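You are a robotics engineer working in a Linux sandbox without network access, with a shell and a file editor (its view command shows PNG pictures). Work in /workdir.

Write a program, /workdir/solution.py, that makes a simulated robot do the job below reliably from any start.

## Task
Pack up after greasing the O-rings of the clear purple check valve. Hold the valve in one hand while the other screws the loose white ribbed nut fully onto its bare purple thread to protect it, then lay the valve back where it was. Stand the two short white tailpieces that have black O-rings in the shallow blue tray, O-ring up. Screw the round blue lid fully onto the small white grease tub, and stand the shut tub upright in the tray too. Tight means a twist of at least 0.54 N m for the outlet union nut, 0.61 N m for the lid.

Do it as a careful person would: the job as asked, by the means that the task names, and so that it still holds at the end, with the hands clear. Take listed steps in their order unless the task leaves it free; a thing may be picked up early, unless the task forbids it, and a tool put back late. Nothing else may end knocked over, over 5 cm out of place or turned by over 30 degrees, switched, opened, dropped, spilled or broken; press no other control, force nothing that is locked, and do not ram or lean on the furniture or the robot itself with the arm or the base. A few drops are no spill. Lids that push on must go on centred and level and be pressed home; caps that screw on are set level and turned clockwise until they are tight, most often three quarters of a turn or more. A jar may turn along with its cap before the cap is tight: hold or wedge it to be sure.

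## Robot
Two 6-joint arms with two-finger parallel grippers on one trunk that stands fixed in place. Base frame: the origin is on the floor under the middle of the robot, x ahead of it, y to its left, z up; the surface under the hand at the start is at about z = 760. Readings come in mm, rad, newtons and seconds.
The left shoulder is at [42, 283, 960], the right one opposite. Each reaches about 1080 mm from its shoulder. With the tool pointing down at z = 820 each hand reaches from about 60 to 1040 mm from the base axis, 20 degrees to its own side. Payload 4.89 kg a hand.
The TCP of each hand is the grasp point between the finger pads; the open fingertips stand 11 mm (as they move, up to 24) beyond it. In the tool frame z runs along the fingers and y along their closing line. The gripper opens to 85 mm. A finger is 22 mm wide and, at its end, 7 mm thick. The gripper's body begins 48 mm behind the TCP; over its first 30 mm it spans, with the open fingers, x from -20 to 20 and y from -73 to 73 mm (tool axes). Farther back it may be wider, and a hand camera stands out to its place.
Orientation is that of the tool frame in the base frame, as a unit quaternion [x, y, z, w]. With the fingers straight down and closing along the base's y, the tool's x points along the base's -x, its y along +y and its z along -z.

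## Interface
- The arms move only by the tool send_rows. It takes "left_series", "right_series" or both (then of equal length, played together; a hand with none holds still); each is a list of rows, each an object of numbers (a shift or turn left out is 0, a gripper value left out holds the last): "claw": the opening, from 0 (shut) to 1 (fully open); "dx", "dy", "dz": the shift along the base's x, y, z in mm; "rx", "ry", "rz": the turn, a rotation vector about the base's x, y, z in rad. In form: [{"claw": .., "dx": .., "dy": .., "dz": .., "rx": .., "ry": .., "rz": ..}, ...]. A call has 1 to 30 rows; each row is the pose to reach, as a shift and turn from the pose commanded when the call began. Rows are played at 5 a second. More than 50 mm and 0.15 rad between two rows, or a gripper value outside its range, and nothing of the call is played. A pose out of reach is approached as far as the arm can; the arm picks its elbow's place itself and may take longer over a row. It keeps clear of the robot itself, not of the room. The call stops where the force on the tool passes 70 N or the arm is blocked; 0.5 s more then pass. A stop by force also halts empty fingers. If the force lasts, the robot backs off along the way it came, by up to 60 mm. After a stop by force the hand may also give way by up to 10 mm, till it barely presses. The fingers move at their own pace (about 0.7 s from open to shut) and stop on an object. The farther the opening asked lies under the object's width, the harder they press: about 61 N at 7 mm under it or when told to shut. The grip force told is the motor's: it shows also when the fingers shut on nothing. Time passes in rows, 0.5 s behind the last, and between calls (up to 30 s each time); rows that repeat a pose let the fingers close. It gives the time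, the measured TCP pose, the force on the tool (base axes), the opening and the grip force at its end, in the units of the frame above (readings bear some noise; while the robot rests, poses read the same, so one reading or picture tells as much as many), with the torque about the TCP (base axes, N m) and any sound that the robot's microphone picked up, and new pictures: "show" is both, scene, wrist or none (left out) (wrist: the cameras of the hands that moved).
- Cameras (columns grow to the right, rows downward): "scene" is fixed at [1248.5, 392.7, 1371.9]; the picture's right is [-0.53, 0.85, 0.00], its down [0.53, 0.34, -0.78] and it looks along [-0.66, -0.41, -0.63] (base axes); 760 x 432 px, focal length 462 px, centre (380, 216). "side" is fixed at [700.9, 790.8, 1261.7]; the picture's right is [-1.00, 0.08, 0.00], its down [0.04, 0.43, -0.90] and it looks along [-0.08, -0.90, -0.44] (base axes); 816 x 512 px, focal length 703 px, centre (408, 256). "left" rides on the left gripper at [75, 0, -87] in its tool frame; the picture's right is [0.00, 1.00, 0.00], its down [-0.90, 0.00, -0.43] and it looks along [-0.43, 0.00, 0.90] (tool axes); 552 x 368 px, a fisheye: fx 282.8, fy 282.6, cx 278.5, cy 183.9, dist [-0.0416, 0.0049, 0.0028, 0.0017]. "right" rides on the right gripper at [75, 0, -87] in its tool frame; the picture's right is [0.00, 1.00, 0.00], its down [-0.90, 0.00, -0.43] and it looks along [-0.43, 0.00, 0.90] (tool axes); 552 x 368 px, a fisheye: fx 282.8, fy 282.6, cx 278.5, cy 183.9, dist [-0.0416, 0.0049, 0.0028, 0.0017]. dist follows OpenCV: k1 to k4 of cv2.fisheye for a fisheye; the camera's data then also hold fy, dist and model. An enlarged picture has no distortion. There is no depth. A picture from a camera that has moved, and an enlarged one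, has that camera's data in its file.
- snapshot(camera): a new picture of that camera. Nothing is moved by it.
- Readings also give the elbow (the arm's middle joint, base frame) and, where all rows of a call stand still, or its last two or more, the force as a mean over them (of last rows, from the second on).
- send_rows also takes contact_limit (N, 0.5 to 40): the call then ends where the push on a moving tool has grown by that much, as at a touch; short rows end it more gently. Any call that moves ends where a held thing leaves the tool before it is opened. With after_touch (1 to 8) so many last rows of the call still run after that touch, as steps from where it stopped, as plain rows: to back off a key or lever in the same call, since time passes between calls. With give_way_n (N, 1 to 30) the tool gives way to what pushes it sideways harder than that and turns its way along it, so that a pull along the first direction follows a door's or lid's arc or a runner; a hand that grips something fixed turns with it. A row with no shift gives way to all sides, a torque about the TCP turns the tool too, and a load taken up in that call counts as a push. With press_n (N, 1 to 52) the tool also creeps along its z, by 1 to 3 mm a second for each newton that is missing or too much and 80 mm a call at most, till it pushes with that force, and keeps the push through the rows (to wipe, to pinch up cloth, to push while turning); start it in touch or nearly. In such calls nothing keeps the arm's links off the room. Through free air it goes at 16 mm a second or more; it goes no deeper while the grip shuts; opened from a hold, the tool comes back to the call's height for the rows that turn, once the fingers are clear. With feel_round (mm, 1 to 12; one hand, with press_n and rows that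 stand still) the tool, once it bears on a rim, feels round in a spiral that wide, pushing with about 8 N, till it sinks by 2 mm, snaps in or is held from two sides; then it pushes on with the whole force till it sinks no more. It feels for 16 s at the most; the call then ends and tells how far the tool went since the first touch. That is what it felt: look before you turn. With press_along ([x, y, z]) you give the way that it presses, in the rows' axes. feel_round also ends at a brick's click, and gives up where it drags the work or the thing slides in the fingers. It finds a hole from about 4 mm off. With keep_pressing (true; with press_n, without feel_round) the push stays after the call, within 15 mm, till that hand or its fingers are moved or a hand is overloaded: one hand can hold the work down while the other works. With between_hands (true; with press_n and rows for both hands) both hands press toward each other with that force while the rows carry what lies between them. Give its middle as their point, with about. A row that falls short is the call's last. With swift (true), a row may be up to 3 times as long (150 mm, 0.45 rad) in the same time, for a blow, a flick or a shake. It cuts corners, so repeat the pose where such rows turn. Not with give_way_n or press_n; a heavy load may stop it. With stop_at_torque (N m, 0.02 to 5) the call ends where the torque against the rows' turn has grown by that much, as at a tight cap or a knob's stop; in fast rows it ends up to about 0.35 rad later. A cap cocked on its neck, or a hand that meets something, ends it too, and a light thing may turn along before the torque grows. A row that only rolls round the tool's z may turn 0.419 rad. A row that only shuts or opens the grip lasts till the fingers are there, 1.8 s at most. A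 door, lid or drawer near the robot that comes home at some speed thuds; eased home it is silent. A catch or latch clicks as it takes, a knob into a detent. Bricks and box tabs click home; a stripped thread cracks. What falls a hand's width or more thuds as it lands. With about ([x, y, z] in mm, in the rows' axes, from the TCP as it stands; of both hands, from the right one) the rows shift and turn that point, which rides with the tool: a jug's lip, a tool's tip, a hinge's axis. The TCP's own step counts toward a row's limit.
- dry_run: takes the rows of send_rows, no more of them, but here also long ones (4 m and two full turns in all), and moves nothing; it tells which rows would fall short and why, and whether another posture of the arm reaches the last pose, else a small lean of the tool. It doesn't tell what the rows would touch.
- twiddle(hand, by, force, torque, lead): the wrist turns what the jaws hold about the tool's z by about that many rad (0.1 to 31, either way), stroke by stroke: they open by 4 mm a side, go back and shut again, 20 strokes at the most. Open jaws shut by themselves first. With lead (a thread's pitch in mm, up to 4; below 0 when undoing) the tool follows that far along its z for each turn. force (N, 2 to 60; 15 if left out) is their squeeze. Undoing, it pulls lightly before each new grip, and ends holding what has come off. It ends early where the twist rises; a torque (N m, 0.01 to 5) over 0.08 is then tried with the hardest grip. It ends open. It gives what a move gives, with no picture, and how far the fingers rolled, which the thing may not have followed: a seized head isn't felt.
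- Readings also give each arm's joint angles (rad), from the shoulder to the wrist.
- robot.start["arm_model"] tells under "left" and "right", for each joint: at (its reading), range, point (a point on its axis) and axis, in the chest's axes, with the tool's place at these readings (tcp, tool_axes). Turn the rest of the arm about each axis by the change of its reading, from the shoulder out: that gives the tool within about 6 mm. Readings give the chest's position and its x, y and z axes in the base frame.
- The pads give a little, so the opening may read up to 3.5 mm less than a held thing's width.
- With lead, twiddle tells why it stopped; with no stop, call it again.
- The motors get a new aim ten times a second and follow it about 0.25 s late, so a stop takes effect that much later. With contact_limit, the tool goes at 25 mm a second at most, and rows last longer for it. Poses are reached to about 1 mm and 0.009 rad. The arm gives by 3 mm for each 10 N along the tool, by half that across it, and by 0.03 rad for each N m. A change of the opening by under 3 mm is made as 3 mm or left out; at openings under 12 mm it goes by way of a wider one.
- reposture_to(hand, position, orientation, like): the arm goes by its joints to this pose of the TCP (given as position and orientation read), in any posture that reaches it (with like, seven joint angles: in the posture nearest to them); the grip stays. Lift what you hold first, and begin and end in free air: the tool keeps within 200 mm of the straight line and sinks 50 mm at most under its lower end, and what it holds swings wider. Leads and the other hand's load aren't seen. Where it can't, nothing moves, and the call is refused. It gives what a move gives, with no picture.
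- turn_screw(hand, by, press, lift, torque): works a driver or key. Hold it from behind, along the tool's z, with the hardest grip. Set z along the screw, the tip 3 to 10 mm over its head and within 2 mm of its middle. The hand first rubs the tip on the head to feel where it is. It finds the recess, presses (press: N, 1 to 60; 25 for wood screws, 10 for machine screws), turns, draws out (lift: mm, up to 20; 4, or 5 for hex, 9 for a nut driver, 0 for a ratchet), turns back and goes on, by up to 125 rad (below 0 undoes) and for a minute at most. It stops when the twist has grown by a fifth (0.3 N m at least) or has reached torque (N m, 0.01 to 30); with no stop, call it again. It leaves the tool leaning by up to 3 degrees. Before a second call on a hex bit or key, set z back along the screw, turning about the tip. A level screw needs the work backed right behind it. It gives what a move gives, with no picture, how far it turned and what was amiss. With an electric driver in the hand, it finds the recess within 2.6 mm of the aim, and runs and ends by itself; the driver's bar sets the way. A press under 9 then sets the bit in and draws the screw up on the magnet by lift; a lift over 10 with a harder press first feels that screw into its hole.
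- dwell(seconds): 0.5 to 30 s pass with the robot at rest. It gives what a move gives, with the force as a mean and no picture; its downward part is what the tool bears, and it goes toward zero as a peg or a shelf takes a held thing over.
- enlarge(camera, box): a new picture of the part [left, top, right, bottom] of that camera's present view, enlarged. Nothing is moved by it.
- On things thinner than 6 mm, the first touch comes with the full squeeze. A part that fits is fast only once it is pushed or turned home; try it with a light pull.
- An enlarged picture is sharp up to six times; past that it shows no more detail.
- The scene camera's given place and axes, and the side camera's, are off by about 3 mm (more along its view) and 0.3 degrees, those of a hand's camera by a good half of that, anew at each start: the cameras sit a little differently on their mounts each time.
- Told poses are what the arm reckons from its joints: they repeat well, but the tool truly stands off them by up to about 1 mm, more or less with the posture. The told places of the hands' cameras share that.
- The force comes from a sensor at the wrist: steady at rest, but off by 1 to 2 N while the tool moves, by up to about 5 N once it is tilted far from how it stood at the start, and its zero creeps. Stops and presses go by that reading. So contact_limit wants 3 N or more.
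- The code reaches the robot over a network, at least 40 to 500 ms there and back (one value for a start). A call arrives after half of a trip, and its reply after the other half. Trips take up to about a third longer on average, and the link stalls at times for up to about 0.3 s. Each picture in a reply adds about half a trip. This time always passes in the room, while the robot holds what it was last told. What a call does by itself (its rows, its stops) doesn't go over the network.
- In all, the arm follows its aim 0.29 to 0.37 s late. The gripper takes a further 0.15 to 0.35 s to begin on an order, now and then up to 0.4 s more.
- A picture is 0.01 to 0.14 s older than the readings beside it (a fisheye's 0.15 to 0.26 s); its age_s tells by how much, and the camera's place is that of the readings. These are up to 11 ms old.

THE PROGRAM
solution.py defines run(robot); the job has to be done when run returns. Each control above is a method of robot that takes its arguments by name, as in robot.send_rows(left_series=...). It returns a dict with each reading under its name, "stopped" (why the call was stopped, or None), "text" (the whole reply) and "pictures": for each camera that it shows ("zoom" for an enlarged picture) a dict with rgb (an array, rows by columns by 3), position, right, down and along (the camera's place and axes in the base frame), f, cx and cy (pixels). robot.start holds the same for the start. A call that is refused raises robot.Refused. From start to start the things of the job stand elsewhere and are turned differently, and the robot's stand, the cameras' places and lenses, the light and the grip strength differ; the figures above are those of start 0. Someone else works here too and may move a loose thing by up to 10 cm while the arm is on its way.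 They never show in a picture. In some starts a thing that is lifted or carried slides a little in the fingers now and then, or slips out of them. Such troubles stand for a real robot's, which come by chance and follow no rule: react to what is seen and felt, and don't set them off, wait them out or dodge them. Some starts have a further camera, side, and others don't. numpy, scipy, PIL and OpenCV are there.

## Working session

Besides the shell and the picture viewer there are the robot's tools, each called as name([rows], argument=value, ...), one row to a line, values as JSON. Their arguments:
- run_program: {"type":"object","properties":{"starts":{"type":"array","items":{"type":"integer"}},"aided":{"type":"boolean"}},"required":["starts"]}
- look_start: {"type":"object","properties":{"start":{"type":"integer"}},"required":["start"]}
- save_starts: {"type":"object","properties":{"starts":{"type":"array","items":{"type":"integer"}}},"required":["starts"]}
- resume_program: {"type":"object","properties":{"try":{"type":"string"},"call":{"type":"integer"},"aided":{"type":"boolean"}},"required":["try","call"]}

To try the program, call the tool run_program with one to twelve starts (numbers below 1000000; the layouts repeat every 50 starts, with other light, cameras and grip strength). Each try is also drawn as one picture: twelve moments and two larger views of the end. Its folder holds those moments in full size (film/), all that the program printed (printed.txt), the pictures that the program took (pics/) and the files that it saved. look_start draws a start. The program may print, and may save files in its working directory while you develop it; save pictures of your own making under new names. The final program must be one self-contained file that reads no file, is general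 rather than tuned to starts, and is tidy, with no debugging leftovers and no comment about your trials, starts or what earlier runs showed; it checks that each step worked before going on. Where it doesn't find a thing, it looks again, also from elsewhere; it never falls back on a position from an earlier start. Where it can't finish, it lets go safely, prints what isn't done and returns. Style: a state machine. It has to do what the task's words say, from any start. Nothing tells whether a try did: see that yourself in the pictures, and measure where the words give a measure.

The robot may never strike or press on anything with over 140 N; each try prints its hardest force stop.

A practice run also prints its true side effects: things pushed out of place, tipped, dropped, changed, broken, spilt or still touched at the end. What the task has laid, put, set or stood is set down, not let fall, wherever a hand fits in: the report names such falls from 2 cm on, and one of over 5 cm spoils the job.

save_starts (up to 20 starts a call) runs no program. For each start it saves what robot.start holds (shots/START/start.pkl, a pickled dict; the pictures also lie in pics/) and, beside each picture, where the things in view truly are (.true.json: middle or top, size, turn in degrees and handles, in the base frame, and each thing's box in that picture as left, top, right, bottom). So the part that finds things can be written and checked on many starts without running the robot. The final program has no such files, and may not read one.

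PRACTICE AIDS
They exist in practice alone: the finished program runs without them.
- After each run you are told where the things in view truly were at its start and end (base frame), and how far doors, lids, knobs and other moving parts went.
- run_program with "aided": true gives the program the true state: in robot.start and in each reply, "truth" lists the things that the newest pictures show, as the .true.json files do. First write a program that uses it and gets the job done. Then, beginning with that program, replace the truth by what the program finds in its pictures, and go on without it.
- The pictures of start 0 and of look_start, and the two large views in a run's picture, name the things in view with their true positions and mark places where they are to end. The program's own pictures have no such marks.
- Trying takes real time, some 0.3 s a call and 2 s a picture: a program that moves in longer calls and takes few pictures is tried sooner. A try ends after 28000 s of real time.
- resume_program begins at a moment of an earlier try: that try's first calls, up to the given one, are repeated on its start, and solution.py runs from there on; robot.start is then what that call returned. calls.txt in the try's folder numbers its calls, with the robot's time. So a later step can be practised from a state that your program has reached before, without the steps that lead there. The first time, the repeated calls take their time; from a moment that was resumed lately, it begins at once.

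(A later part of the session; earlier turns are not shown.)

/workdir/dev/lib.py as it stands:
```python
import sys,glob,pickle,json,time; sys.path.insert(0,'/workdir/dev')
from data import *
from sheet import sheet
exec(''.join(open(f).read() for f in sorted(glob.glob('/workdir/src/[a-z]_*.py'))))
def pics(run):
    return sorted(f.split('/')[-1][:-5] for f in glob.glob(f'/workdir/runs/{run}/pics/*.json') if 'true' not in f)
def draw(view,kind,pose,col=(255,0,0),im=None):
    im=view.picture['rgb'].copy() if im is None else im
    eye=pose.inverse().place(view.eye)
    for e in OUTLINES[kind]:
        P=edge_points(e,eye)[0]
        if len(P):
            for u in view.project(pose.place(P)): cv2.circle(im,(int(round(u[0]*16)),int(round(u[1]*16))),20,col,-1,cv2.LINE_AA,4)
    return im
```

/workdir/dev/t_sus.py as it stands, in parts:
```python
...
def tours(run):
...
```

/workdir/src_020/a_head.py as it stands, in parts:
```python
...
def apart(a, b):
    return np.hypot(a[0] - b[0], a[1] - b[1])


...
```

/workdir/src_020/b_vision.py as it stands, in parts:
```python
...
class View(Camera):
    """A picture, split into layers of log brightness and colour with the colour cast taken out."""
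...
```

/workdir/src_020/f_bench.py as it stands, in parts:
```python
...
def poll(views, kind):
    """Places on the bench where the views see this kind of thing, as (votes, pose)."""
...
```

View /workdir/runs/021_start3035/film.png

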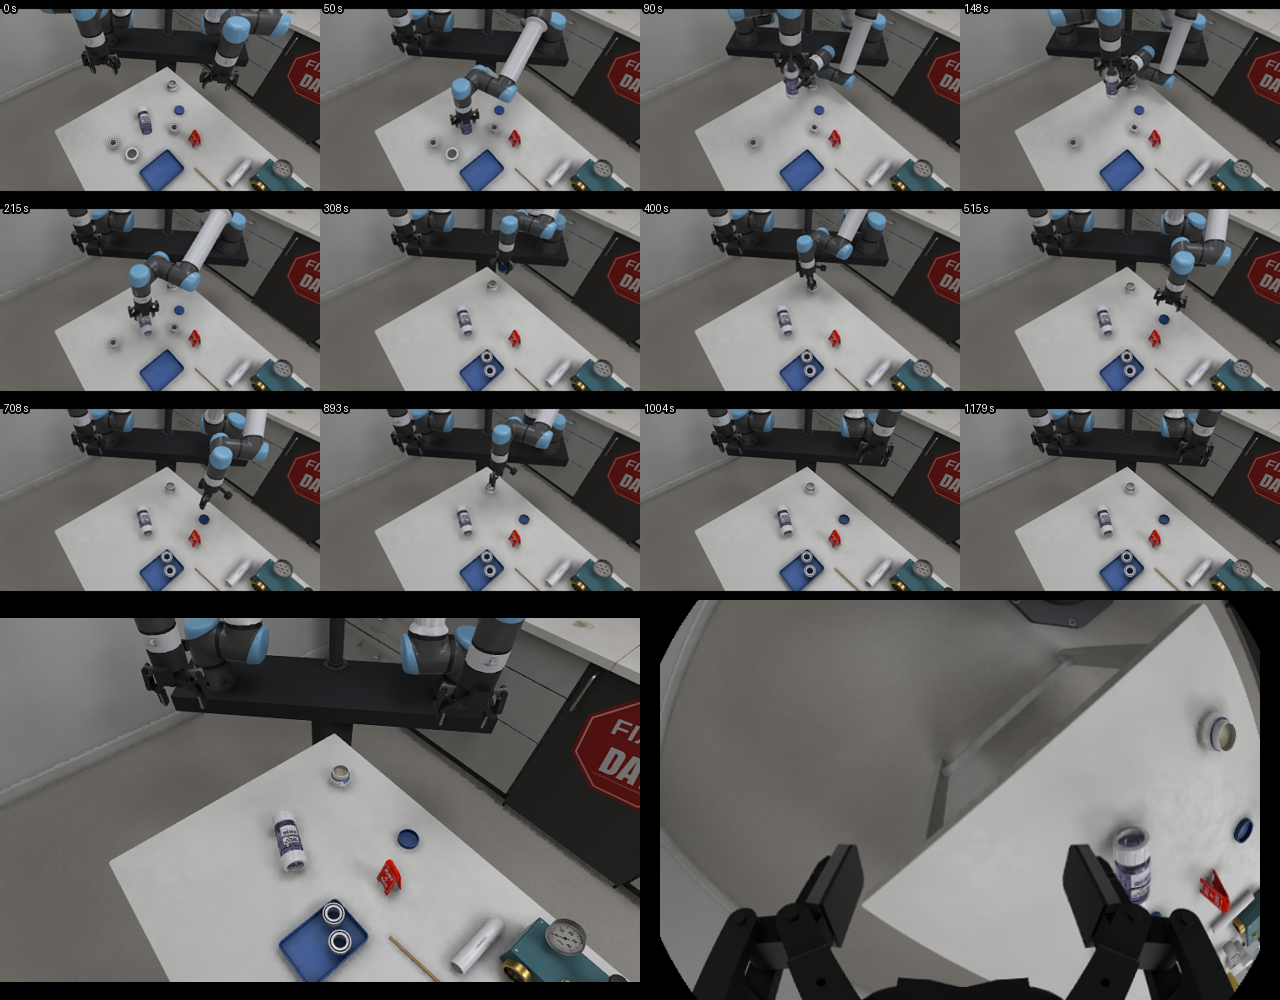

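```bash
cd /workdir; n=$(grep -n "== take_lid" runs/021_start3035/log.txt | head -1 | cut -d: -f1); sed -n "$n,+150p" runs/021_start3035/log.txt | cut -c1-260
```

```text
== take_lid  #141
 - take ['left', 'lid'] #141
 - park ['right'] #141
   #142 t=289.7 L n=12  p=[589.6, 121.8, 884.7] F=[0.3, 0.7, -0.3] T=[-0.11, 0.04, 0.03] o=70.0 g=0.0 j6=-2.054 
   #143 enlarge {'camera': 'left', 'box': [207, 85, 347, 225]}
   MEASURE lid guess [590.0, 122.0, 760.0] -> [588.57, 119.17, 759.1] z [0.0, 0.0, 1.0] yaw 0.0 support 0.96 TRUE [587.0, 120.0, 767.0] yaw 45.0 tilt 0
   #144 t=291.4 L n=4  p=[589.1, 118.8, 809.4] F=[0.5, 0.5, 0.0] T=[-0.08, 0.07, 0.01] o=70.0 g=0.0 j6=-2.051 
   #145 enlarge {'camera': 'left', 'box': [173, 101, 377, 305]}
   MEASURE lid guess [588.6, 119.2, 760.0] -> [588.36, 119.08, 759.8] z [0.0, 0.0, 1.0] yaw 0.0 support 0.97 TRUE [587.0, 120.0, 767.0] yaw 45.0 tilt 0
   #146 t=293.9 L n=8 {'contact_limit': 5.0} p=[588.2, 118.7, 782.2] F=[0.9, 0.2, 0.3] T=[-0.03, 0.11, 0.01] o=70.0 g=0.0 j6=-2.049 
   #147 t=296.1 L n=2  p=[588.2, 118.7, 782.3] F=[0.9, 0.3, 0.5] T=[-0.05, 0.1, 0.01] o=53.6 g=42.1 j6=-2.049 
   #148 t=297.0 L n=1  p=[588.1, 118.8, 808.9] F=[0.6, 0.8, -0.5] T=[-0.15, 0.06, 0.01] o=53.6 g=42.6 j6=-2.049 
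      ~ lid [588.0, 119.0, 794.0] yaw 45.0 tilt 0 in left [0.1, -0.2, 14.9]
 - set_cap  #148
 - find_neck  #148
   #149 t=301.1 L n=17  p=[477.1, 17.6, 872.7] F=[1.2, 0.6, -0.1] T=[-0.1, 0.16, 0.0] o=53.6 g=42.3 j6=-0.258 
      ~ lid [477.0, 18.0, 858.0] yaw 134.0 tilt 0 in left [0.4, 0.2, 14.7]
   #150 enlarge {'camera': 'left', 'box': [189, 0, 360, 144]}
   MEASURE open tub guess [424.0, 70.0, 760.0] -> [425.36, 70.21, 760.2] z [0.0, 0.0, 1.0] yaw 0.0 support 1.00 TRUE [424.0, 68.0, 781.0] yaw 40.0 tilt 0
   #151 t=307.6 L n=28  p=[372.9, 123.2, 873.3] F=[0.8, 0.4, -0.1] T=[-0.05, 0.1, 0.0] o=53.3 g=40.7 j6=2.796 
      ~ lid [373.0, 123.0, 876.0] yaw -45.0 tilt 0 in left [0.2, 0.1, -2.7]
   #152 enlarge {'camera': 'left', 'box': [191, 0, 361, 145]}
   MEASURE open tub guess [425.4, 70.2, 760.0] -> [422.72, 68.05, 760.03] z [0.0, 0.0, 1.0] yaw 0.0 support 1.00 TRUE [424.0, 68.0, 781.0] yaw 40.0 tilt 0
     depth -48.00 roll -2.80 turned 0.00 grip [0.36, 0.01, 22.3] z [0.001, -0.002, -1.0] camerr [-0.41, 1.7, 2.28] -> None
   #153 enlarge {'camera': 'left', 'box': [152, 113, 399, 359]}
   HELD lid guess [373.2, 122.8, 851.0] -> [372.74, 124.22, 868.34] z [0.005, 0.004, 1.0] support 0.90 TRUE [373.0, 123.0, 876.0] yaw -45.0 tilt 0
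   #154 t=311.4 L n=3  p=[424.6, 67.9, 837.4] F=[0.6, 0.5, -0.2] T=[-0.08, 0.09, 0.0] o=53.3 g=40.4 j6=2.859 
      ~ lid [424.0, 68.0, 840.0] yaw -45.0 tilt 0 in left [-0.5, 0.3, -2.6]
   #155 t=312.7 L n=3  p=[424.2, 68.9, 816.8] F=[1.1, 0.3, 0.3] T=[-0.05, 0.14, 0.01] o=53.3 g=40.6 j6=2.854 
      ~ lid [424.0, 69.0, 819.0] yaw -45.0 tilt 0 in left [-0.2, 0.1, -2.2]
   #156 t=314.0 L n=3  p=[424.0, 68.6, 815.7] F=[1.1, 0.4, 0.0] T=[-0.05, 0.15, 0.02] o=53.3 g=40.7 j6=2.857 
   #157 t=315.4 L n=3  p=[425.0, 68.8, 815.8] F=[1.3, 0.7, -0.2] T=[-0.12, 0.18, 0.03] o=53.3 g=41.1 j6=2.855 
   #158 t=316.4 L n=0 {'seconds': 0.5} p=[425.0, 68.8, 815.8] F=[1.4, 0.6, -0.2] T=[-0.1, 0.18, 0.02] o=53.3 g=40.5 j6=2.855 
   #158 t=316.4 R n=0 {'seconds': 0.5} p=[470.4, -329.6, 1040.4] F=[0.2, 0.6, -0.4] T=[-0.06, 0.01, -0.01] o=85.1 g=0.0 j6=-0.113 
   #159 t=318.7 L n=18 {'contact_limit': 4.0} p=[424.9, 69.0, 807.9] F=[1.2, 0.6, 0.4] T=[-0.11, 0.15, 0.01] o=53.3 g=40.9 j6=2.852 ["stopped in row 8 (left hand): the force on the tool changed by as much as was asked; the commanded pose now lies on the row's 
      ~ lid [425.0, 69.0, 811.0] yaw -45.0 tilt 0 in left [0.1, -0.1, -3.1]
   #160 enlarge {'camera': 'left', 'box': [138, 127, 412, 368]}
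   HELD lid top guess [424.3, 69.6, 802.9] -> [424.72, 70.3, 802.5] z [0.028, -0.023, 0.999] support 0.91 TRUE [425.0, 69.0, 811.0] yaw -45.0 tilt 0
   #161 t=336.4 L n=3 {'press_n': 10.0, 'feel_round': 4.0} p=[425.3, 68.3, 807.9] F=[0.2, 1.9, 7.2] T=[-0.19, 0.35, -0.02] o=53.3 g=40.6 j6=2.848 ['the left tool went since the first touch: [0.3, -0.6, -0.1]']
   #162 t=337.7 L n=3  p=[425.2, 68.3, 839.4] F=[0.9, 0.8, -0.8] T=[-0.12, 0.11, 0.01] o=53.3 g=40.6 j6=2.852 
      ~ lid [425.0, 68.0, 842.0] yaw -45.0 tilt 0 in left [0.1, 0.4, -2.6]
   #163 t=338.8 L n=2  p=[425.3, 68.1, 842.7] F=[1.0, 0.9, -0.2] T=[-0.13, 0.12, 0.01] o=53.3 g=40.9 j6=2.852 
      ~ lid [425.0, 68.0, 845.0] yaw -45.0 tilt 0 in left [-0.1, 0.3, -2.3]
 - find_neck  #163
   #164 t=345.4 L n=29  p=[477.4, 16.2, 873.0] F=[1.3, 0.2, -0.2] T=[-0.06, 0.19, 0.0] o=53.3 g=40.5 j6=-0.244 
      ~ lid [477.0, 16.0, 876.0] yaw 135.0 tilt 0 in left [0.1, -0.4, -3.0]
   #165 enlarge {'camera': 'left', 'box': [191, 0, 362, 144]}
   MEASURE open tub guess [424.0, 69.1, 760.0] -> [425.12, 68.32, 760.02] z [0.0, 0.0, 1.0] yaw 0.0 support 1.00 TRUE [425.0, 68.0, 781.0] yaw 36.0 tilt 0
   #166 t=351.9 L n=28  p=[372.2, 121.7, 873.1] F=[0.5, 0.0, -0.1] T=[0.0, 0.05, 0.02] o=52.4 g=37.0 j6=2.793 
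      ~ lid [372.0, 122.0, 887.0] yaw -46.0 tilt 0 in left [-0.4, -0.0, -13.9]
   #167 enlarge {'camera': 'left', 'box': [190, 0, 361, 144]}
   MEASURE open tub guess [425.1, 68.3, 760.0] -> [424.95, 68.3, 759.93] z [0.0, 0.0, 1.0] yaw 0.0 support 1.00 TRUE [425.0, 68.0, 781.0] yaw 36.0 tilt 0
     depth -64.71 roll -2.79 turned 0.00 grip [-1.11, 0.02, 5.39] z [0.048, -0.002, -0.999] camerr [-0.46, 1.76, 2.32] -> None
   #168 enlarge {'camera': 'left', 'box': [139, 126, 412, 368]}
   HELD lid guess [371.4, 122.5, 867.7] -> [372.1, 123.04, 879.82] z [0.011, -0.003, 1.0] support 0.93 TRUE [372.0, 122.0, 887.0] yaw -46.0 tilt 0
   #169 t=354.4 L n=3  p=[425.6, 67.3, 825.7] F=[1.1, 1.0, 0.1] T=[-0.16, 0.15, 0.02] o=52.7 g=38.4 j6=2.847 
      ~ lid [425.0, 68.0, 845.0] yaw -46.0 tilt 0 in left [-0.7, -0.1, -19.3]
   #170 t=355.7 L n=3  p=[425.5, 67.4, 805.3] F=[1.1, 0.8, 1.9] T=[-0.17, 0.07, 0.01] o=52.4 g=38.7 j6=2.847 
      ~ lid [425.0, 68.0, 824.0] yaw -46.0 tilt 0 in left [-0.6, -0.1, -18.7]
   #171 t=357.1 L n=3  p=[425.7, 67.5, 805.1] F=[0.8, 1.3, 3.4] T=[-0.15, 0.12, 0.02] o=52.4 g=38.3 j6=2.847 
   #172 t=358.4 L n=3  p=[426.4, 67.5, 804.4] F=[-0.2, 1.1, 4.6] T=[-0.17, 0.15, 0.03] o=52.4 g=37.8 j6=2.845 
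   #173 t=359.5 L n=0 {'seconds': 0.5} p=[426.4, 67.5, 804.3] F=[0.0, 0.9, 4.4] T=[-0.15, 0.16, 0.03] o=52.4 g=38.2 j6=2.845 
   #173 t=359.5 R n=0 {'seconds': 0.5} p=[470.3, -329.6, 1040.5] F=[0.4, 0.0, -0.5] T=[-0.01, 0.05, 0.0] o=85.1 g=0.0 j6=-0.113 
   #174 t=360.8 L n=19 {'contact_limit': 4.0} p=[426.4, 67.8, 803.9] F=[1.4, 0.4, 0.6] T=[-0.11, 0.15, 0.03] o=52.0 g=37.0 j6=2.845 ["stopped in row 4 (left hand): the force on the tool changed by as much as was asked; the commanded pose now lies on the row's 
   #175 enlarge {'camera': 'left', 'box': [127, 137, 423, 368]}
   HELD lid top guess [425.6, 68.6, 810.6] -> [425.83, 69.61, 815.37] z [-0.001, -0.001, 1.0] support 0.91 TRUE [426.0, 68.0, 823.0] yaw -45.0 tilt 0
   #176 t=362.9 L n=3  p=[426.1, 68.1, 838.8] F=[1.1, 0.6, -0.4] T=[-0.08, 0.14, 0.01] o=53.3 g=39.5 j6=2.848 
      ~ lid [426.0, 68.0, 858.0] yaw -45.0 tilt 0 in left [0.1, 0.0, -19.2]
 - find_neck  #176
   #177 t=369.4 L n=29  p=[477.3, 15.1, 873.4] F=[1.0, 1.3, -0.1] T=[-0.21, 0.15, 0.0] o=53.3 g=39.3 j6=-0.257 
      ~ lid [477.0, 15.0, 892.0] yaw 134.0 tilt 0 in left [0.1, -0.2, -18.6]
   #178 enlarge {'camera': 'left', 'box': [190, 0, 361, 144]}
   MEASURE open tub guess [425.0, 68.3, 760.0] -> [426.64, 68.84, 760.05] z [0.0, 0.0, 1.0] yaw 0.0 support 1.00 TRUE [426.0, 68.0, 781.0] yaw 35.0 tilt 0
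   #179 t=375.9 L n=28  p=[373.8, 121.1, 872.6] F=[0.9, 0.5, -0.2] T=[-0.1, 0.11, 0.0] o=53.3 g=39.2 j6=2.803 
      ~ lid [374.0, 121.0, 892.0] yaw -45.0 tilt 0 in left [0.2, -0.1, -19.4]
   #180 enlarge {'camera': 'left', 'box': [190, 0, 362, 145]}
   MEASURE open tub guess [426.6, 68.8, 760.0] -> [426.96, 68.56, 759.88] z [0.0, 0.0, 1.0] yaw 0.0 support 1.00 TRUE [426.0, 68.0, 781.0] yaw 35.0 tilt 0
     depth -81.09 roll -2.80 turned 0.00 grip [-1.57, -0.01, -11.48] z [0.01, 0.001, -1.0] camerr [-0.25, 1.75, 2.37] -> None
   #181 enlarge {'camera': 'left', 'box': [123, 143, 427, 368]}
   HELD lid guess [372.7, 122.2, 884.1] -> [373.51, 122.42, 884.58] z [0.005, -0.008, 1.0] support 0.91 TRUE [374.0, 121.0, 892.0] yaw -45.0 tilt 0
   #182 t=377.8 L n=4  p=[428.3, 68.5, 822.7] F=[-0.7, 1.7, 5.1] T=[-0.22, 0.23, -0.02] o=53.6 g=41.3 j6=2.847 
      ~ grease tub [429.0, 66.0, 782.0] yaw 35.0 tilt 0 in left [1.8, 1.1, 40.7]
      ~ lid [428.0, 69.0, 842.0] yaw -45.0 tilt 1 in left [-0.3, -0.1, -19.3]
   #183 t=379.1 L n=3  p=[428.0, 66.1, 820.9] F=[-11.6, 4.1, 59.5] T=[-0.15, 0.25, 0.02] o=54.4 g=39.8 j6=2.85 
      ~ grease tub [431.0, 66.0, 781.0] yaw 35.0 tilt 0 in left [1.4, -2.0, 39.9]
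      ~ lid [428.0, 67.0, 841.0] yaw -45.0 tilt 2 in left [-0.2, -0.7, -20.1]
   #184 t=380.0 L n=2  p=[429.1, 65.3, 819.0] F=[-0.7, 0.6, 1.1] T=[-0.1, -0.03, -0.01] o=59.2 g=0.0 j6=2.847 ['stops so far: 1, the hardest at 83 N', 'stopped in row 2 (left hand): the force on the tool passed its limit at 83 N (the readings are from after th
      ~ grease tub [420.0, 53.0, 781.0] yaw 32.0 tilt 0 in left [1.4, 15.0, 38.1]
      ~ lid [424.0, 62.0, 839.0] yaw -44.0 tilt 38 in left [-0.8, 6.0, -20.0]
 ! set_cap: the left hand did not get to [428.  68. 799.]: stopped in row 2 (left hand): the force on the tool passed its limit at 83 N (the readings are from after the stop); the commanded pose is now the measured one
 ! take_lid: the left hand did not get to [428.  68. 799.]: stopped in row 2 (left hand): the force on the tool passed its limit at 83 N (the readings are from after the stop); the commanded pose is now the measured one
== recover  #184
 - part  #184
   #185 t=381.8 L n=2  p=[429.2, 65.9, 859.9] F=[0.7, 0.9, 0.3] T=[-0.13, 0.09, -0.02] o=16.7 g=38.2 j6=2.85 ['stops so far: 1, the hardest at 83 N']
      ~ lid [431.0, 62.0, 852.0] yaw -48.0 tilt 91 in left [3.9, 1.5, 8.0]
 ! part: the lid slipped out of the left hand
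 ! recover: the lid slipped out of the left hand
== recover  #185
   #186 t=383.8 L n=3  p=[428.8, 65.9, 875.4] F=[0.8, 1.1, -0.2] T=[-0.17, 0.1, 0.01] o=85.1 g=0.0 j6=2.85 ['stops so far: 1, the hardest at 83 N']
      ~ lid [434.0, 51.0, 810.0] yaw -43.0 tilt 180 in left [12.6, 6.9, 65.7]
   #187 enlarge {'camera': 'left', 'box': [192, 100, 359, 267]}
   HELD lid top guess [426.8, 68.7, 794.5] -> [433.99, 51.92, 803.84] z [0.005, -0.0, 1.0] support 0.98 TRUE [434.0, 51.0, 810.0] yaw -43.0 tilt 180
== retake_cap  #187
 - come_to_cap  #187
   #188 t=387.6 L n=11  p=[427.0, 69.0, 839.7] F=[0.6, 1.0, -0.1] T=[-0.15, 0.08, 0.01] o=74.3 g=0.0 j6=2.004 ['stops so far: 1, the hardest at 83 N']
   #189 enlarge {'camera': 'left', 'box': [169, 103, 383, 317]}
   HELD lid top guess [426.8, 68.7, 794.5] -> [432.38, 60.91, 790.72] z [-0.014, -0.158, 0.987] support 0.81 TRUE [434.0, 51.0, 810.0] yaw -43.0 tilt 180
   #190 t=391.5 L n=4  p=[432.2, 57.0, 812.4] F=[0.4, 1.3, 0.2] T=[-0.2, 0.06, 0.04] o=74.3 g=0.1 j6=2.091 ['stops so far: 1, the hardest at 83 N']
   #191 t=393.9 L n=2  p=[432.0, 57.1, 812.7] F=[0.5, 1.1, 0.1] T=[-0.17, 0.05, 0.03] o=53.6 g=42.7 j6=2.089 ['stops so far: 1, the hardest at 83 N']
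      ~ grease tub [430.0, 53.0, 781.0] yaw 34.0 tilt 0 in left [9.2, 1.8, 30.6]
      ~ lid [432.0, 52.0, 811.0] yaw -41.0 tilt 180 in left [5.3, -0.3, 0.9]
     depth 12.28 roll -2.09 turned 0.00 grip [-0.3, -0.03, 22.31] z [0.001, 0.004, -1.0] camerr [-0.25, 1.75, 2.37] -> None
== start_lid  #191
 - turn [2.8, 0.14] #191
   #192 t=400.0 L n=21 {'about': [0.3, 3.8, -22.0], 'press_n': 20.0, 'stop_at_torque': 0.4} p=[434.1, 60.3, 803.4] F=[1.7, 4.4, 18.3] T=[-0.17, -0.27, 0.11] o=54.4 g=38.6 j6=-0.712 ['stops so far: 1, the hardest at 83 N']
      ~ grease tub [434.0, 70.0, 782.0] yaw -92.0 tilt 1 in left [6.3, 0.9, 22.6]
      ~ lid [432.0, 65.0, 811.0] yaw 158.0 tilt 179 in left [6.1, -0.2, -6.9]
     depth 21.67 roll 0.71 turned 2.80 grip [-0.3, -0.03, 22.31] z [0.001, 0.004, -1.0] camerr [-0.25, 1.75, 2.37] -> False
 - turn [2.8, 0.14] #192
   #193 t=404.0 L n=16 {'about': [0.9, 3.2, -22.1], 'press_n': 20.0, 'stop_at_torque': 0.4} p=[436.2, 59.1, 805.3] F=[5.5, 1.8, 21.5] T=[-0.47, -0.05, 0.14] o=53.6 g=35.7 j6=-2.85 ['stops so far: 1, the hardest at 83 N']
      ~ grease tub [447.0, 59.0, 785.0] yaw 148.0 tilt 10 in left [10.1, 0.3, 20.7]
      ~ lid [441.0, 56.0, 814.0] yaw 36.0 tilt 170 in left [5.6, 0.2, -8.8]
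     depth 19.71 roll 2.85 turned 4.94 grip [-0.3, -0.03, 22.31] z [0.001, 0.004, -1.0] camerr [-0.25, 1.75, 2.37] -> False
== hold_tub  #193
   #194 t=410.8 L n=30  p=[556.6, 58.4, 973.1] F=[0.7, 0.9, -0.3] T=[-0.15, 0.08, 0.01] o=53.6 g=35.9 j6=0.621 ['stops so far: 1, the hardest at 83 N']
      ~ grease tub [444.0, 59.0, 781.0] yaw 147.0 tilt 0
      ~ lid [551.0, 57.0, 981.0] yaw -116.0 tilt 178 in left [5.5, -0.1, -8.1]
   #195 t=413.9 L n=12  p=[610.0, 59.8, 1031.9] F=[0.6, 0.7, 0.2] T=[-0.12, 0.07, 0.0] o=53.6 g=35.0 j6=2.0 ['stops so far: 1, the hardest at 83 N']
      ~ lid [610.0, 54.0, 1040.0] yaw -34.0 tilt 179 in left [5.8, 0.4, -8.1]
   #196 t=418.1 R n=17  p=[556.3, 23.6, 990.4] F=[-2.7, 0.0, 0.1] T=[-0.03, 0.03, -0.37] o=85.1 g=0.1 j6=0.003 ['stops so far: 1, the hardest at 83 N']
   #197 enlarge {'camera': 'left', 'box': [153, 114, 398, 360]}
   HELD tub guess [609.7, 60.0, 978.1] -> [610.1, 60.32, 996.72] z [-0.001, 0.011, 1.0] support 0.63 TRUE [444.0, 59.0, 781.0] yaw 147.0 tilt 0
   #198 t=425.3 L n=3  p=[610.2, 59.7, 1013.6] F=[1.0, 2.1, 0.0] T=[-0.31, 0.12, 0.01] o=53.6 g=34.9 j6=2.005 ['stops so far: 1, the hardest at 83 N']
      ~ lid [610.0, 54.0, 1022.0] yaw -34.0 tilt 179 in left [5.6, 0.5, -8.5] in right [-31.5, -5.1, 61.6]
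   #199 t=429.6 R n=18 {'contact_limit': 5.0} p=[609.7, 60.2, 989.8] F=[-2.4, -0.2, 0.1] T=[0.0, 0.01, -0.32] o=85.1 g=0.0 j6=0.003 ['stops so far: 1, the hardest at 83 N']
   #200 t=435.5 R n=2  p=[609.4, 58.8, 989.7] F=[-4.9, 0.1, -0.2] T=[-0.04, 0.06, -2.28] o=43.2 g=34.9 j6=-0.003 ['stops so far: 1, the hardest at 83 N']
   #201 t=437.2 R n=2  p=[610.2, 59.9, 989.9] F=[-1.8, -0.3, 0.1] T=[-0.02, 0.03, -0.27] o=85.1 g=0.0 j6=-0.003 ['stops so far: 1, the hardest at 83 N']
   #202 t=438.8 R n=4  p=[519.1, -1.9, 990.0] F=[-2.1, 0.3, -0.3] T=[0.02, -0.03, -0.35] o=85.1 g=0.1 j6=-0.003 ['stops so far: 1, the hardest at 83 N']
 ! hold_tub: the tub could not be held
== recover  #202
== survey  #202
 - park ['left'] #202
   #203 t=442.1 L n=13  p=[470.1, 329.8, 1039.6] F=[0.5, 1.0, 0.4] T=[-0.14, 0.08, 0.01] o=53.6 g=35.5 j6=-0.105 ['stops so far: 1, the hardest at 83 N']
      ~ lid [464.0, 330.0, 1048.0] yaw -127.0 tilt 179 in left [6.2, 0.3, -8.3]
 - park ['right'] #203
   #204 t=445.6 R n=14  p=[470.1, -329.8, 1039.9] F=[0.7, 0.2, -0.6] T=[-0.02, 0.1, -0.01] o=85.1 g=0.1 j6=-0.106 ['stops so far: 1, the hardest at 83 N']
   #205 snapshot {'camera': 'scene'}
   #206 snapshot {'camera': 'side'}
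   #207 t=448.7 L n=10  p=[419.9, 90.4, 1030.3] F=[1.1, 1.5, 0.1] T=[-0.22, 0.15, 0.01] o=53.3 g=34.5 j6=0.464 ['stops so far: 1, the hardest at 83 N']
      ~ lid [415.0, 91.0, 1043.0] yaw -129.0 tilt 179 in left [4.9, 0.6, -12.7]
   #208 snapshot {'camera': 'left'}
```

```bash
cd /workdir; sed -n 60,273p src/d_arm.py
```

```text
            step = np.linalg.solve(jacobian.T @ jacobian + 1e-3 * np.eye(5), jacobian.T @ error)
            joints[:5] += step * min(1.0, 0.6 / np.abs(step).max())
            joints[2] = max(joints[2], 0.15)
        return None


class Link:
    """The robot, with its newest readings."""

    def __init__(self, robot):
        self.robot = robot
        self.readings = robot.start

    def call(self, control, **arguments):
        try:
            reply = getattr(self.robot, control)(**arguments)
        except self.robot.Refused as refusal:
            raise Mishap(f"{control} was refused: {refusal}") from refusal
        if "left_position" in reply:
            self.readings = reply
        return reply

    def picture(self, camera, box=None):
        if box is None:
            return self.call("snapshot", camera=camera)["pictures"][camera]
        return self.call("enlarge", camera=camera, box=box)["pictures"]["zoom"]


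class Hand:
    """An arm with its gripper, its camera and what it holds."""

    def __init__(self, link, name):
        start = link.robot.start
        self.link, self.name = link, name
        self.side = 1.0 if name == "left" else -1.0
        chest = Pose(np.array(start["chest position"]), np.array(start["chest axes"]).T)
        self.arm = Kinematics(start["arm_model"][name], chest)
        self.base = self.arm.points[0]
        self.roll_sense = np.sign(self.arm.axes[5] @ self.arm.tool.z)
        self.lens = start["pictures"][name]
        self.mount = self.pose.inverse() * Camera(self.lens).pose
        self.camera_error = np.zeros(3)     # told minus true place of the camera, in the tool's axes
        self.load = None                    # the thing in the fingers
        self.grip = None                    # its pose in the tool's axes

    def reading(self, name):
        return np.array(self.link.readings[f"{self.name}_{name}"], float)

    @property
    def pose(self):
        return Pose(self.reading("position"), Rotation.from_quat(self.reading("orientation")).as_matrix())

    @property
    def held(self):
        return self.pose * self.grip

    @property
    def joints(self):
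        return self.reading("joint angles")[self.arm.used]

    @property
    def opening(self):
        return float(self.reading("opening"))

    @property
    def roll(self):
        """The last joint's angle, growing as the tool turns a right-hand thread on."""
        return self.roll_sense * self.joints[5]

    @property
    def twist_felt(self):
        """The torque about the tool's z; positive where it resists screwing on."""
        return float(-self.reading("ft_torque") @ self.pose.z)

    def with_roll(self, pose, roll):
        """The pose turned about the tool's z so that the last joint stands at that roll."""
        for turn in (0.0, 1.0):
            turned = Pose(pose.at, pose.axes @ rot(Z * turn))
            joints = self.arm.solve(turned)
            if joints is not None:
                return Pose(pose.at, turned.axes @ rot(Z * (roll - self.roll_sense * joints[5])))
        raise Mishap(f"the {self.name} hand cannot reach {pose.at.round()}")

    def reachable(self, pose):
        """The pose, drawn in toward the shoulder as far as the arm needs."""
        inward = heading(bearing(self.base - pose.at))
        nearer = (pose.shifted(shift * inward) for shift in range(0, 100, 10))
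        return next((other for other in nearer if self.arm.solve(other) is not None), pose)

    def look(self, point=None, radius=None):
        """The hand camera's view: whole, or enlarged round the point."""
        box = None if point is None else Camera(self.lens, self.pose * self.mount).box(point, radius)
        return View(self.link.picture(self.name, box), self.pose.axes @ self.camera_error)

    def send(self, rows, **options):
        """Play rows; returns why they were stopped, if they were."""
        stopped = self.link.call("send_rows", **{f"{self.name}_series": rows}, **options)["stopped"]
        self.check_load()
        return stopped

    def check_load(self):
        if self.load and self.opening < self.load.part.width - 12:
            lost, self.load = self.load, None
            lost.lose(self.pose.at)
            raise Mishap(f"the {lost.name} slipped out of the {self.name} hand")

    def play(self, poses, opening=None, settle=1, **options):
        """Go through the poses, one a row, and rest at the last for some rows."""
        poses = list(poses) + [poses[-1]] * settle
        for first in range(0, len(poses), 30):
            origin, turn, rows = self.pose, np.zeros(3), []
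            for pose in poses[first:first + 30]:
                turn, before = rotvec(pose.axes @ origin.axes.T), turn
                if np.linalg.norm(turn - before) > np.pi:
                    turn = turn - 2 * np.pi * unit(turn)
                rows.append(row(pose.at - origin.at, turn))
                if opening is not None:
                    rows[-1]["claw"] = float(np.clip(opening / FULL_OPENING, 0, 1))
            stopped = self.send(rows, **options)
            if stopped:
                return stopped
        return None

    def line(self, start, end, step):
        """Poses along a straight line; the turn is made the way round that the joints allow."""
        turn = rotvec(end.axes @ start.axes.T)
        shares = np.linspace(0, 1, 17)
        first, last = self.arm.solve(start), self.arm.solve(end)
        first = self.joints if first is None else first
        if np.linalg.norm(turn) < 0.4 and (last is None or abs(last[5] - first[5]) < np.pi):
            axes = [rot(u * turn) @ start.axes for u in shares]
        elif last is None:
            raise Mishap(f"the {self.name} hand cannot reach {end.at.round()}")
        else:
            axes = [self.arm.forward(first + u * (last - first))[0].axes for u in shares]
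            axes[0], axes[-1] = start.axes, end.axes
        turns = [rotvec(b @ a.T) for a, b in zip(axes, axes[1:])]
        count = int(max(1, np.ceil(np.linalg.norm(end.at - start.at) / step),
                        np.ceil(16 * np.linalg.norm(turns, axis=1).max() / 0.13)))
        poses = []
        for u in np.arange(1, count + 1) / count:
            k = min(int(16 * u), 15)
            poses.append(Pose(start.at + u * (end.at - start.at), rot((16 * u - k) * turns[k]) @ axes[k]))
        return poses

    def move(self, *targets, opening=None, settle=1):
        """Straight lines through free air."""
        poses, start = [], self.pose
        for target in targets:
            poses += self.line(start, target, 30.0 if self.load else 42.0)
            start = target
        stopped = self.play(poses, opening, settle)
        if not stopped and 3 < np.linalg.norm(self.pose.at - start.at) < 25:
            stopped = self.play([start])
        if stopped or np.linalg.norm(self.pose.at - start.at) > 8:
            raise Mishap(f"the {self.name} hand did not get to {start.at.round()}: {stopped}")

    def align(self, target, tolerance=0.3):
        """Go to a pose nearby and trim away what is left of the error."""
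        for _ in range(3):
            self.move(target, settle=2)
            if np.linalg.norm(self.pose.at - target.at) < tolerance:
                break

    def feel(self, target, step=4.0, limit=5.0):
        """Go slowly toward the target; tells whether something was touched on the way."""
        return bool(self.play(self.line(self.pose, target, step), contact_limit=limit))

    def fingers(self, opening):
        self.play([self.pose], opening)

    def twist(self, by, step, axis, **options):
        """Turn about the z of the pose `axis` as onto a right-hand thread; tells whether it was stopped."""
        return bool(self.send(turning_rows(-by * axis.z, step), about=(axis.at - self.pose.at).tolist(), **options))

    def roll_to(self, roll):
        self.send(turning_rows((roll - self.roll) * self.pose.z, 0.4))

    def torque(self):
        """The twist felt after a rest."""
        self.link.call("dwell", seconds=0.5)
        return self.twist_felt

    def hold(self, thing, pose):
        """Note that the thing, at this pose, is in the fingers; these keep it in their middle."""
        grip = self.pose.inverse() * pose
        pinch = grip.at if thing.kind in VALVES else grip.place(thing.part.pinch * Z)
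        self.load, self.grip, thing.lost_at = thing, grip.shifted(-pinch[1] * Y), None

    def find_between(self, thing, outline, guess):
        """Measure a thing that is between the fingers."""
        view = self.look(guess.place(thing.part.pinch * Z), 55)
        found = measure_held(view, outline, guess, self.pose.axes)
        if found.support < 0.5:
            raise Mishap(f"the {thing.name} is not between the fingers as it should be")
        return found.pose

    def check_grip(self, outline=None):
        """Measure the load anew: it may have slid."""
        self.hold(self.load, self.find_between(self.load, outline or self.load.part.held, self.held))

    def grasp(self, thing, width):
        """Shut the fingers on the thing; tells whether something of that width is between them."""
        self.fingers(0.0)
        if abs(self.opening - width) < 4.5:
            self.hold(thing, thing.pose)
        return self.load is thing

    def let_go(self, margin=11.0):
        if self.load:
            self.load.pose = self.held
        self.load = None
        self.fingers(self.opening + margin)
```

```bash
cd /workdir; cat > dev/t_open.py <<'EOF'
from t_sus import *
for log in sorted(glob.glob('/workdir/runs/01[5-9]*/log.txt')+glob.glob('/workdir/runs/02*/log.txt')):
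    run=log.split('/')[-2]; L=[l for l in open(log) if l.strip().startswith('SURVEY tub')]
    T=tours(run)
    if len(T)<2 and not run.startswith('021'): continue
    for k,t in enumerate(T[:5]):
        V=[View(pic(run,n)) for n in t]
        P=sorted(poll(V,'open tub'),key=lambda p:-p[0]); out=[]
        for v,p in P:
            if all(apart(p.at,q)>30 for _,q in out): out.append((round(v,1),p.at[:2].round().tolist()))
        print(run,k,out[:3],L[k].strip()[:50] if len(L)==len(T) else '',flush=True)
EOF
cd dev; python t_open.py 2>&1 | cut -c1-190
```

```text
015_start371 0 [(4.8, [554.0, -210.0]), (0.6, [916.0, 366.0]), (0.4, [372.0, -424.0])] SURVEY tub open tub [554.0, -210.0, 760.0] [0.0, 0
015_start371 1 [(0.9, [872.0, 8.0]), (0.4, [844.0, -22.0]), (0.4, [464.0, -334.0])] SURVEY tub tub [678.6, -275.5, 792.8] [-0.97, -0.2
015_start371 2 [(0.6, [916.0, 366.0]), (0.5, [1000.0, 498.0]), (0.5, [842.0, -20.0])] SURVEY tub tub [678.6, -275.5, 792.8] [-0.97, -0.2
015_start428 0 [(4.0, [460.0, 154.0]), (0.7, [904.0, 312.0]), (0.6, [886.0, 396.0])] SURVEY tub open tub [460.0, 154.0, 760.0] [0.0, 0.
015_start428 1 [(0.6, [888.0, -2.0]), (0.5, [926.0, 432.0]), (0.5, [886.0, 396.0])] SURVEY tub tub None None None
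015_start428 2 [(0.6, [864.0, 18.0]), (0.5, [862.0, 92.0]), (0.4, [904.0, 312.0])] SURVEY tub tub None None None
015_start428 3 [(0.5, [928.0, 438.0]), (0.5, [884.0, 358.0]), (0.4, [904.0, 312.0])] SURVEY tub tub None None None
015_start428 4 [(0.8, [914.0, 36.0]), (0.7, [904.0, 312.0]), (0.5, [924.0, 430.0])] SURVEY tub tub None None None
015_start530 0 [(3.0, [304.0, 26.0]), (1.2, [924.0, 434.0]), (0.9, [884.0, 398.0])] SURVEY tub open tub [302.0, 26.0, 760.0] [0.0, 0.0
015_start530 1 [(2.7, [302.0, 26.0]), (1.2, [922.0, 432.0]), (0.9, [882.0, 398.0])] SURVEY tub open tub [302.0, 26.0, 760.0] [0.0, 0.0
015_start935 0 [(3.7, [426.0, 68.0]), (0.6, [964.0, 470.0]), (0.5, [362.0, 126.0])] SURVEY tub open tub [426.0, 68.0, 760.0] [0.0, 0.0
015_start935 1 [(3.6, [426.0, 68.0]), (0.6, [964.0, 470.0]), (0.6, [264.0, 26.0])] SURVEY tub open tub [426.0, 68.0, 760.0] [0.0, 0.0
016_start1104 0 [(5.4, [538.0, -12.0]), (0.5, [946.0, 458.0]), (0.4, [992.0, 498.0])] SURVEY tub open tub [538.0, -12.0, 760.0] [0.0, 0.
016_start1104 1 [(0.3, [990.0, 498.0]), (0.3, [946.0, 456.0]), (0.3, [568.0, -212.0])] SURVEY tub open tub [806.0, 222.0, 760.0] [0.0, 0.
016_start1104 2 [(0.6, [948.0, 456.0]), (0.3, [992.0, 496.0]), (0.3, [962.0, 46.0])] SURVEY tub open tub [806.0, 222.0, 760.0] [0.0, 0.
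016_start1104 3 [(0.3, [962.0, 46.0]), (0.3, [990.0, 498.0]), (0.3, [946.0, 456.0])] SURVEY tub open tub [806.0, 222.0, 760.0] [0.0, 0.
016_start1104 4 [(0.3, [990.0, 498.0]), (0.3, [574.0, -208.0]), (0.3, [946.0, 458.0])] SURVEY tub open tub [806.0, 222.0, 760.0] [0.0, 0.
017_start1707 0 [(4.8, [482.0, 132.0]), (0.8, [926.0, 432.0]), (0.6, [886.0, 396.0])] 
017_start1707 1 [(1.3, [920.0, 8.0]), (0.9, [886.0, 396.0]), (0.9, [926.0, 432.0])] 
017_start428 0 [(4.1, [460.0, 154.0]), (0.7, [904.0, 312.0]), (0.5, [926.0, 432.0])] SURVEY tub open tub [460.0, 154.0, 760.0] [0.0, 0.
017_start428 1 [(0.7, [892.0, -10.0]), (0.6, [924.0, 432.0]), (0.6, [884.0, 396.0])] SURVEY tub tub [379.6, 19.0, 760.0] [0.0, 0.0, 1.0
018_start3012 0 [(4.8, [510.0, -78.0]), (0.5, [1030.0, 462.0]), (0.4, [494.0, -242.0])] SURVEY tub open tub [510.0, -78.0, 760.0] [0.0, 0.
018_start3012 1 [(3.8, [510.0, -82.0]), (0.6, [978.0, 424.0]), (0.5, [1006.0, 446.0])] SURVEY tub open tub [510.0, -78.0, 760.0] [0.0, 0.
018_start3017 0 [(3.0, [478.0, 194.0]), (1.3, [960.0, 466.0]), (0.4, [974.0, 332.0])] SURVEY tub open tub [478.0, 194.0, 760.0] [0.0, 0.
018_start3017 1 [(1.1, [962.0, 468.0]), (0.6, [892.0, 42.0]), (0.6, [974.0, 334.0])] SURVEY tub tub [619.9, 58.2, 760.0] [0.0, 0.0, 1.0
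019_start3025 0 [(3.9, [402.0, -6.0]), (0.7, [884.0, 396.0]), (0.5, [888.0, -20.0])] SURVEY tub open tub [402.0, -6.0, 760.0] [0.0, 0.0
019_start3025 1 [(1.0, [922.0, 430.0]), (0.6, [884.0, 396.0]), (0.5, [1198.0, 430.0])] SURVEY tub tub [479.9, -64.8, 795.1] [0.68, -0.72,
019_start3025 2 [(0.8, [904.0, -54.0]), (0.7, [884.0, 396.0]), (0.6, [922.0, 430.0])] SURVEY tub tub [394.9, -107.6, 760.0] [0.0, 0.0, 1
019_start3028 0 [(4.3, [458.0, 156.0]), (0.7, [922.0, 432.0]), (0.6, [882.0, 396.0])] SURVEY tub open tub [458.0, 156.0, 760.0] [0.0, 0.
019_start3028 1 [(4.3, [458.0, 156.0]), (0.9, [882.0, 396.0]), (0.6, [920.0, 432.0])] SURVEY tub open tub [458.0, 156.0, 760.0] [0.0, 0.
019_start3029 0 [(4.6, [470.0, 58.0]), (0.6, [944.0, 458.0]), (0.5, [898.0, 20.0])] SURVEY tub open tub [470.0, 58.0, 760.0] [0.0, 0.0
019_start3029 1 [(3.5, [472.0, 58.0]), (1.3, [944.0, 458.0]), (0.7, [972.0, 484.0])] SURVEY tub open tub [470.0, 58.0, 760.0] [0.0, 0.0
019_start3029 2 [(3.5, [472.0, 58.0]), (0.6, [990.0, 498.0]), (0.6, [900.0, 18.0])] SURVEY tub open tub [470.0, 58.0, 760.0] [0.0, 0.0
019_start3031 0 [(4.7, [482.0, 146.0]), (0.7, [954.0, 464.0]), (0.4, [748.0, 268.0])] SURVEY tub open tub [482.0, 146.0, 760.0] [0.0, 0.
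019_start3031 1 [(4.8, [480.0, 146.0]), (0.4, [790.0, 316.0]), (0.4, [946.0, 368.0])] SURVEY tub open tub [482.0, 146.0, 760.0] [0.0, 0.
019_start3031 2 [(0.6, [796.0, 316.0]), (0.4, [748.0, 268.0]), (0.4, [928.0, 270.0])] SURVEY tub tub [476.0, 113.6, 760.0] [0.0, 0.0, 1.
020_start1755 0 [(2.8, [340.0, 2.0]), (0.6, [960.0, 468.0]), (0.5, [918.0, 430.0])] SURVEY tub open tub [340.0, 2.0, 760.0] [0.0, 0.0,
020_start1755 1 [(1.8, [338.0, 6.0]), (0.8, [962.0, 468.0]), (0.6, [918.0, 430.0])] SURVEY tub open tub [340.0, 2.0, 760.0] [0.0, 0.0,
020_start1755 2 [(2.8, [340.0, 2.0]), (0.7, [962.0, 468.0]), (0.4, [834.0, 282.0])] SURVEY tub open tub [340.0, 2.0, 760.0] [0.0, 0.0,
020_start1808 0 [(3.8, [340.0, 24.0]), (0.9, [882.0, 394.0]), (0.8, [922.0, 430.0])] SURVEY tub open tub [340.0, 24.0, 760.0] [0.0, 0.0
020_start1808 1 [(3.8, [340.0, 24.0]), (1.4, [882.0, 394.0]), (0.5, [896.0, 116.0])] SURVEY tub open tub [340.0, 24.0, 760.0] [0.0, 0.0
020_start530 0 [(2.9, [304.0, 26.0]), (1.1, [922.0, 432.0]), (0.9, [882.0, 398.0])] SURVEY tub open tub [304.0, 26.0, 760.0] [0.0, 0.0
020_start530 1 [(2.9, [302.0, 26.0]), (1.2, [922.0, 432.0]), (1.0, [884.0, 398.0])] SURVEY tub open tub [304.0, 26.0, 760.0] [0.0, 0.0
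020_start561 0 [(3.3, [376.0, 50.0]), (0.7, [964.0, -342.0]), (0.6, [940.0, 370.0])] SURVEY tub open tub [376.0, 50.0, 760.0] [0.0, 0.0
020_start561 1 [(3.4, [376.0, 50.0]), (0.7, [936.0, -312.0]), (0.6, [900.0, 398.0])] SURVEY tub open tub [376.0, 50.0, 760.0] [0.0, 0.0
020_start561 2 [(3.3, [376.0, 50.0]), (0.9, [874.0, -12.0]), (0.6, [736.0, 264.0])] SURVEY tub open tub [376.0, 50.0, 760.0] [0.0, 0.0
020_start785 0 [(4.0, [424.0, 64.0]), (1.2, [914.0, 422.0]), (0.8, [970.0, 496.0])] 
020_start785 1 [(3.0, [424.0, 66.0]), (1.2, [922.0, 426.0]), (0.7, [970.0, 496.0])] 
020_start785 2 [(1.3, [912.0, 422.0]), (0.9, [970.0, 496.0]), (0.7, [892.0, 382.0])] 
020_start785 3 [(1.2, [970.0, 494.0]), (1.1, [918.0, 420.0]), (0.7, [272.0, -40.0])] 
020_start872 0 [(4.6, [452.0, -120.0]), (0.8, [960.0, 468.0]), (0.4, [580.0, 330.0])] SURVEY tub open tub [452.0, -120.0, 760.0] [0.0, 0
020_start872 1 [(4.6, [450.0, -122.0]), (0.7, [916.0, 428.0]), (0.6, [960.0, 468.0])] SURVEY tub open tub [452.0, -120.0, 760.0] [0.0, 0
020_start872 2 [(4.3, [452.0, -122.0]), (0.7, [916.0, 428.0]), (0.6, [960.0, 468.0])] SURVEY tub open tub [452.0, -120.0, 760.0] [0.0, 0
020_start872 3 [(4.3, [452.0, -122.0]), (0.6, [962.0, 466.0]), (0.5, [836.0, 48.0])] SURVEY tub open tub [452.0, -120.0, 760.0] [0.0, 0
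020_start872 4 [(3.8, [452.0, -122.0]), (0.6, [962.0, 472.0]), (0.6, [918.0, 426.0])] SURVEY tub open tub [452.0, -120.0, 760.0] [0.0, 0
020_start935 0 [(3.7, [426.0, 68.0]), (0.6, [964.0, 470.0]), (0.5, [362.0, 126.0])] SURVEY tub open tub [426.0, 68.0, 760.0] [0.0, 0.0
020_start935 1 [(3.7, [426.0, 68.0]), (0.6, [964.0, 470.0]), (0.5, [486.0, 246.0])] SURVEY tub open tub [426.0, 68.0, 760.0] [0.0, 0.0
021_start126 0 [(3.9, [528.0, 224.0]), (0.6, [956.0, 462.0]), (0.4, [914.0, 424.0])] SURVEY tub open tub [528.0, 224.0, 760.0] [0.0, 0.
021_start126 1 [(3.9, [528.0, 224.0]), (0.7, [956.0, 462.0]), (0.4, [960.0, 170.0])] SURVEY tub open tub [528.0, 224.0, 760.0] [0.0, 0.
021_start255 0 [(2.4, [344.0, 4.0]), (0.8, [918.0, 428.0]), (0.7, [960.0, 466.0])] SURVEY tub open tub [344.0, 4.0, 760.0] [0.0, 0.0,
021_start3034 0 [(3.3, [396.0, 44.0]), (1.1, [970.0, 498.0]), (0.8, [958.0, 464.0])] SURVEY tub open tub [396.0, 44.0, 760.0] [0.0, 0.0
021_start3035 0 [(3.3, [424.0, 70.0]), (0.3, [856.0, 38.0]), (0.3, [958.0, 470.0])] 
021_start3035 1 [(3.2, [444.0, 62.0]), (0.7, [892.0, 10.0]), (0.6, [1006.0, 78.0])] 
021_start3035 2 [(3.2, [444.0, 62.0]), (0.5, [960.0, 472.0]), (0.4, [858.0, 80.0])] 
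021_start3035 3 [(3.3, [442.0, 62.0]), (0.5, [814.0, 60.0]), (0.3, [912.0, 434.0])] 
021_start3035 4 [(4.1, [444.0, 62.0]), (1.0, [916.0, 428.0]), (0.6, [940.0, 456.0])] 
021_start3036 0 [(5.3, [542.0, 32.0]), (0.7, [960.0, 468.0]), (0.6, [916.0, 428.0])] SURVEY tub open tub [542.0, 32.0, 760.0] [0.0, 0.0
021_start3037 0 [(4.4, [502.0, 194.0]), (0.4, [810.0, -340.0]), (0.4, [946.0, 464.0])] SURVEY tub open tub [502.0, 194.0, 760.0] [0.0, 0.
021_start3038 0 [(4.4, [474.0, -74.0]), (0.3, [996.0, 432.0]), (0.3, [950.0, 398.0])] SURVEY tub open tub [474.0, -74.0, 760.0] [0.0, 0.
021_start306 0 [(4.2, [484.0, -20.0]), (0.5, [978.0, 428.0]), (0.4, [956.0, 254.0])] SURVEY tub open tub [484.0, -20.0, 760.0] [0.0, 0.
021_start428 0 [(4.0, [460.0, 154.0]), (0.6, [926.0, 432.0]), (0.5, [886.0, 396.0])] SURVEY tub open tub [460.0, 154.0, 760.0] [0.0, 0.
021_start428 1 [(0.6, [896.0, 34.0]), (0.5, [886.0, 398.0]), (0.4, [904.0, 312.0])] SURVEY tub tub [376.9, 7.6, 760.0] [0.0, 0.0, 1.0]
021_start872 0 [(4.7, [452.0, -120.0]), (0.8, [960.0, 468.0]), (0.5, [874.0, 46.0])] SURVEY tub open tub [452.0, -120.0, 760.0] [0.0, 0
```

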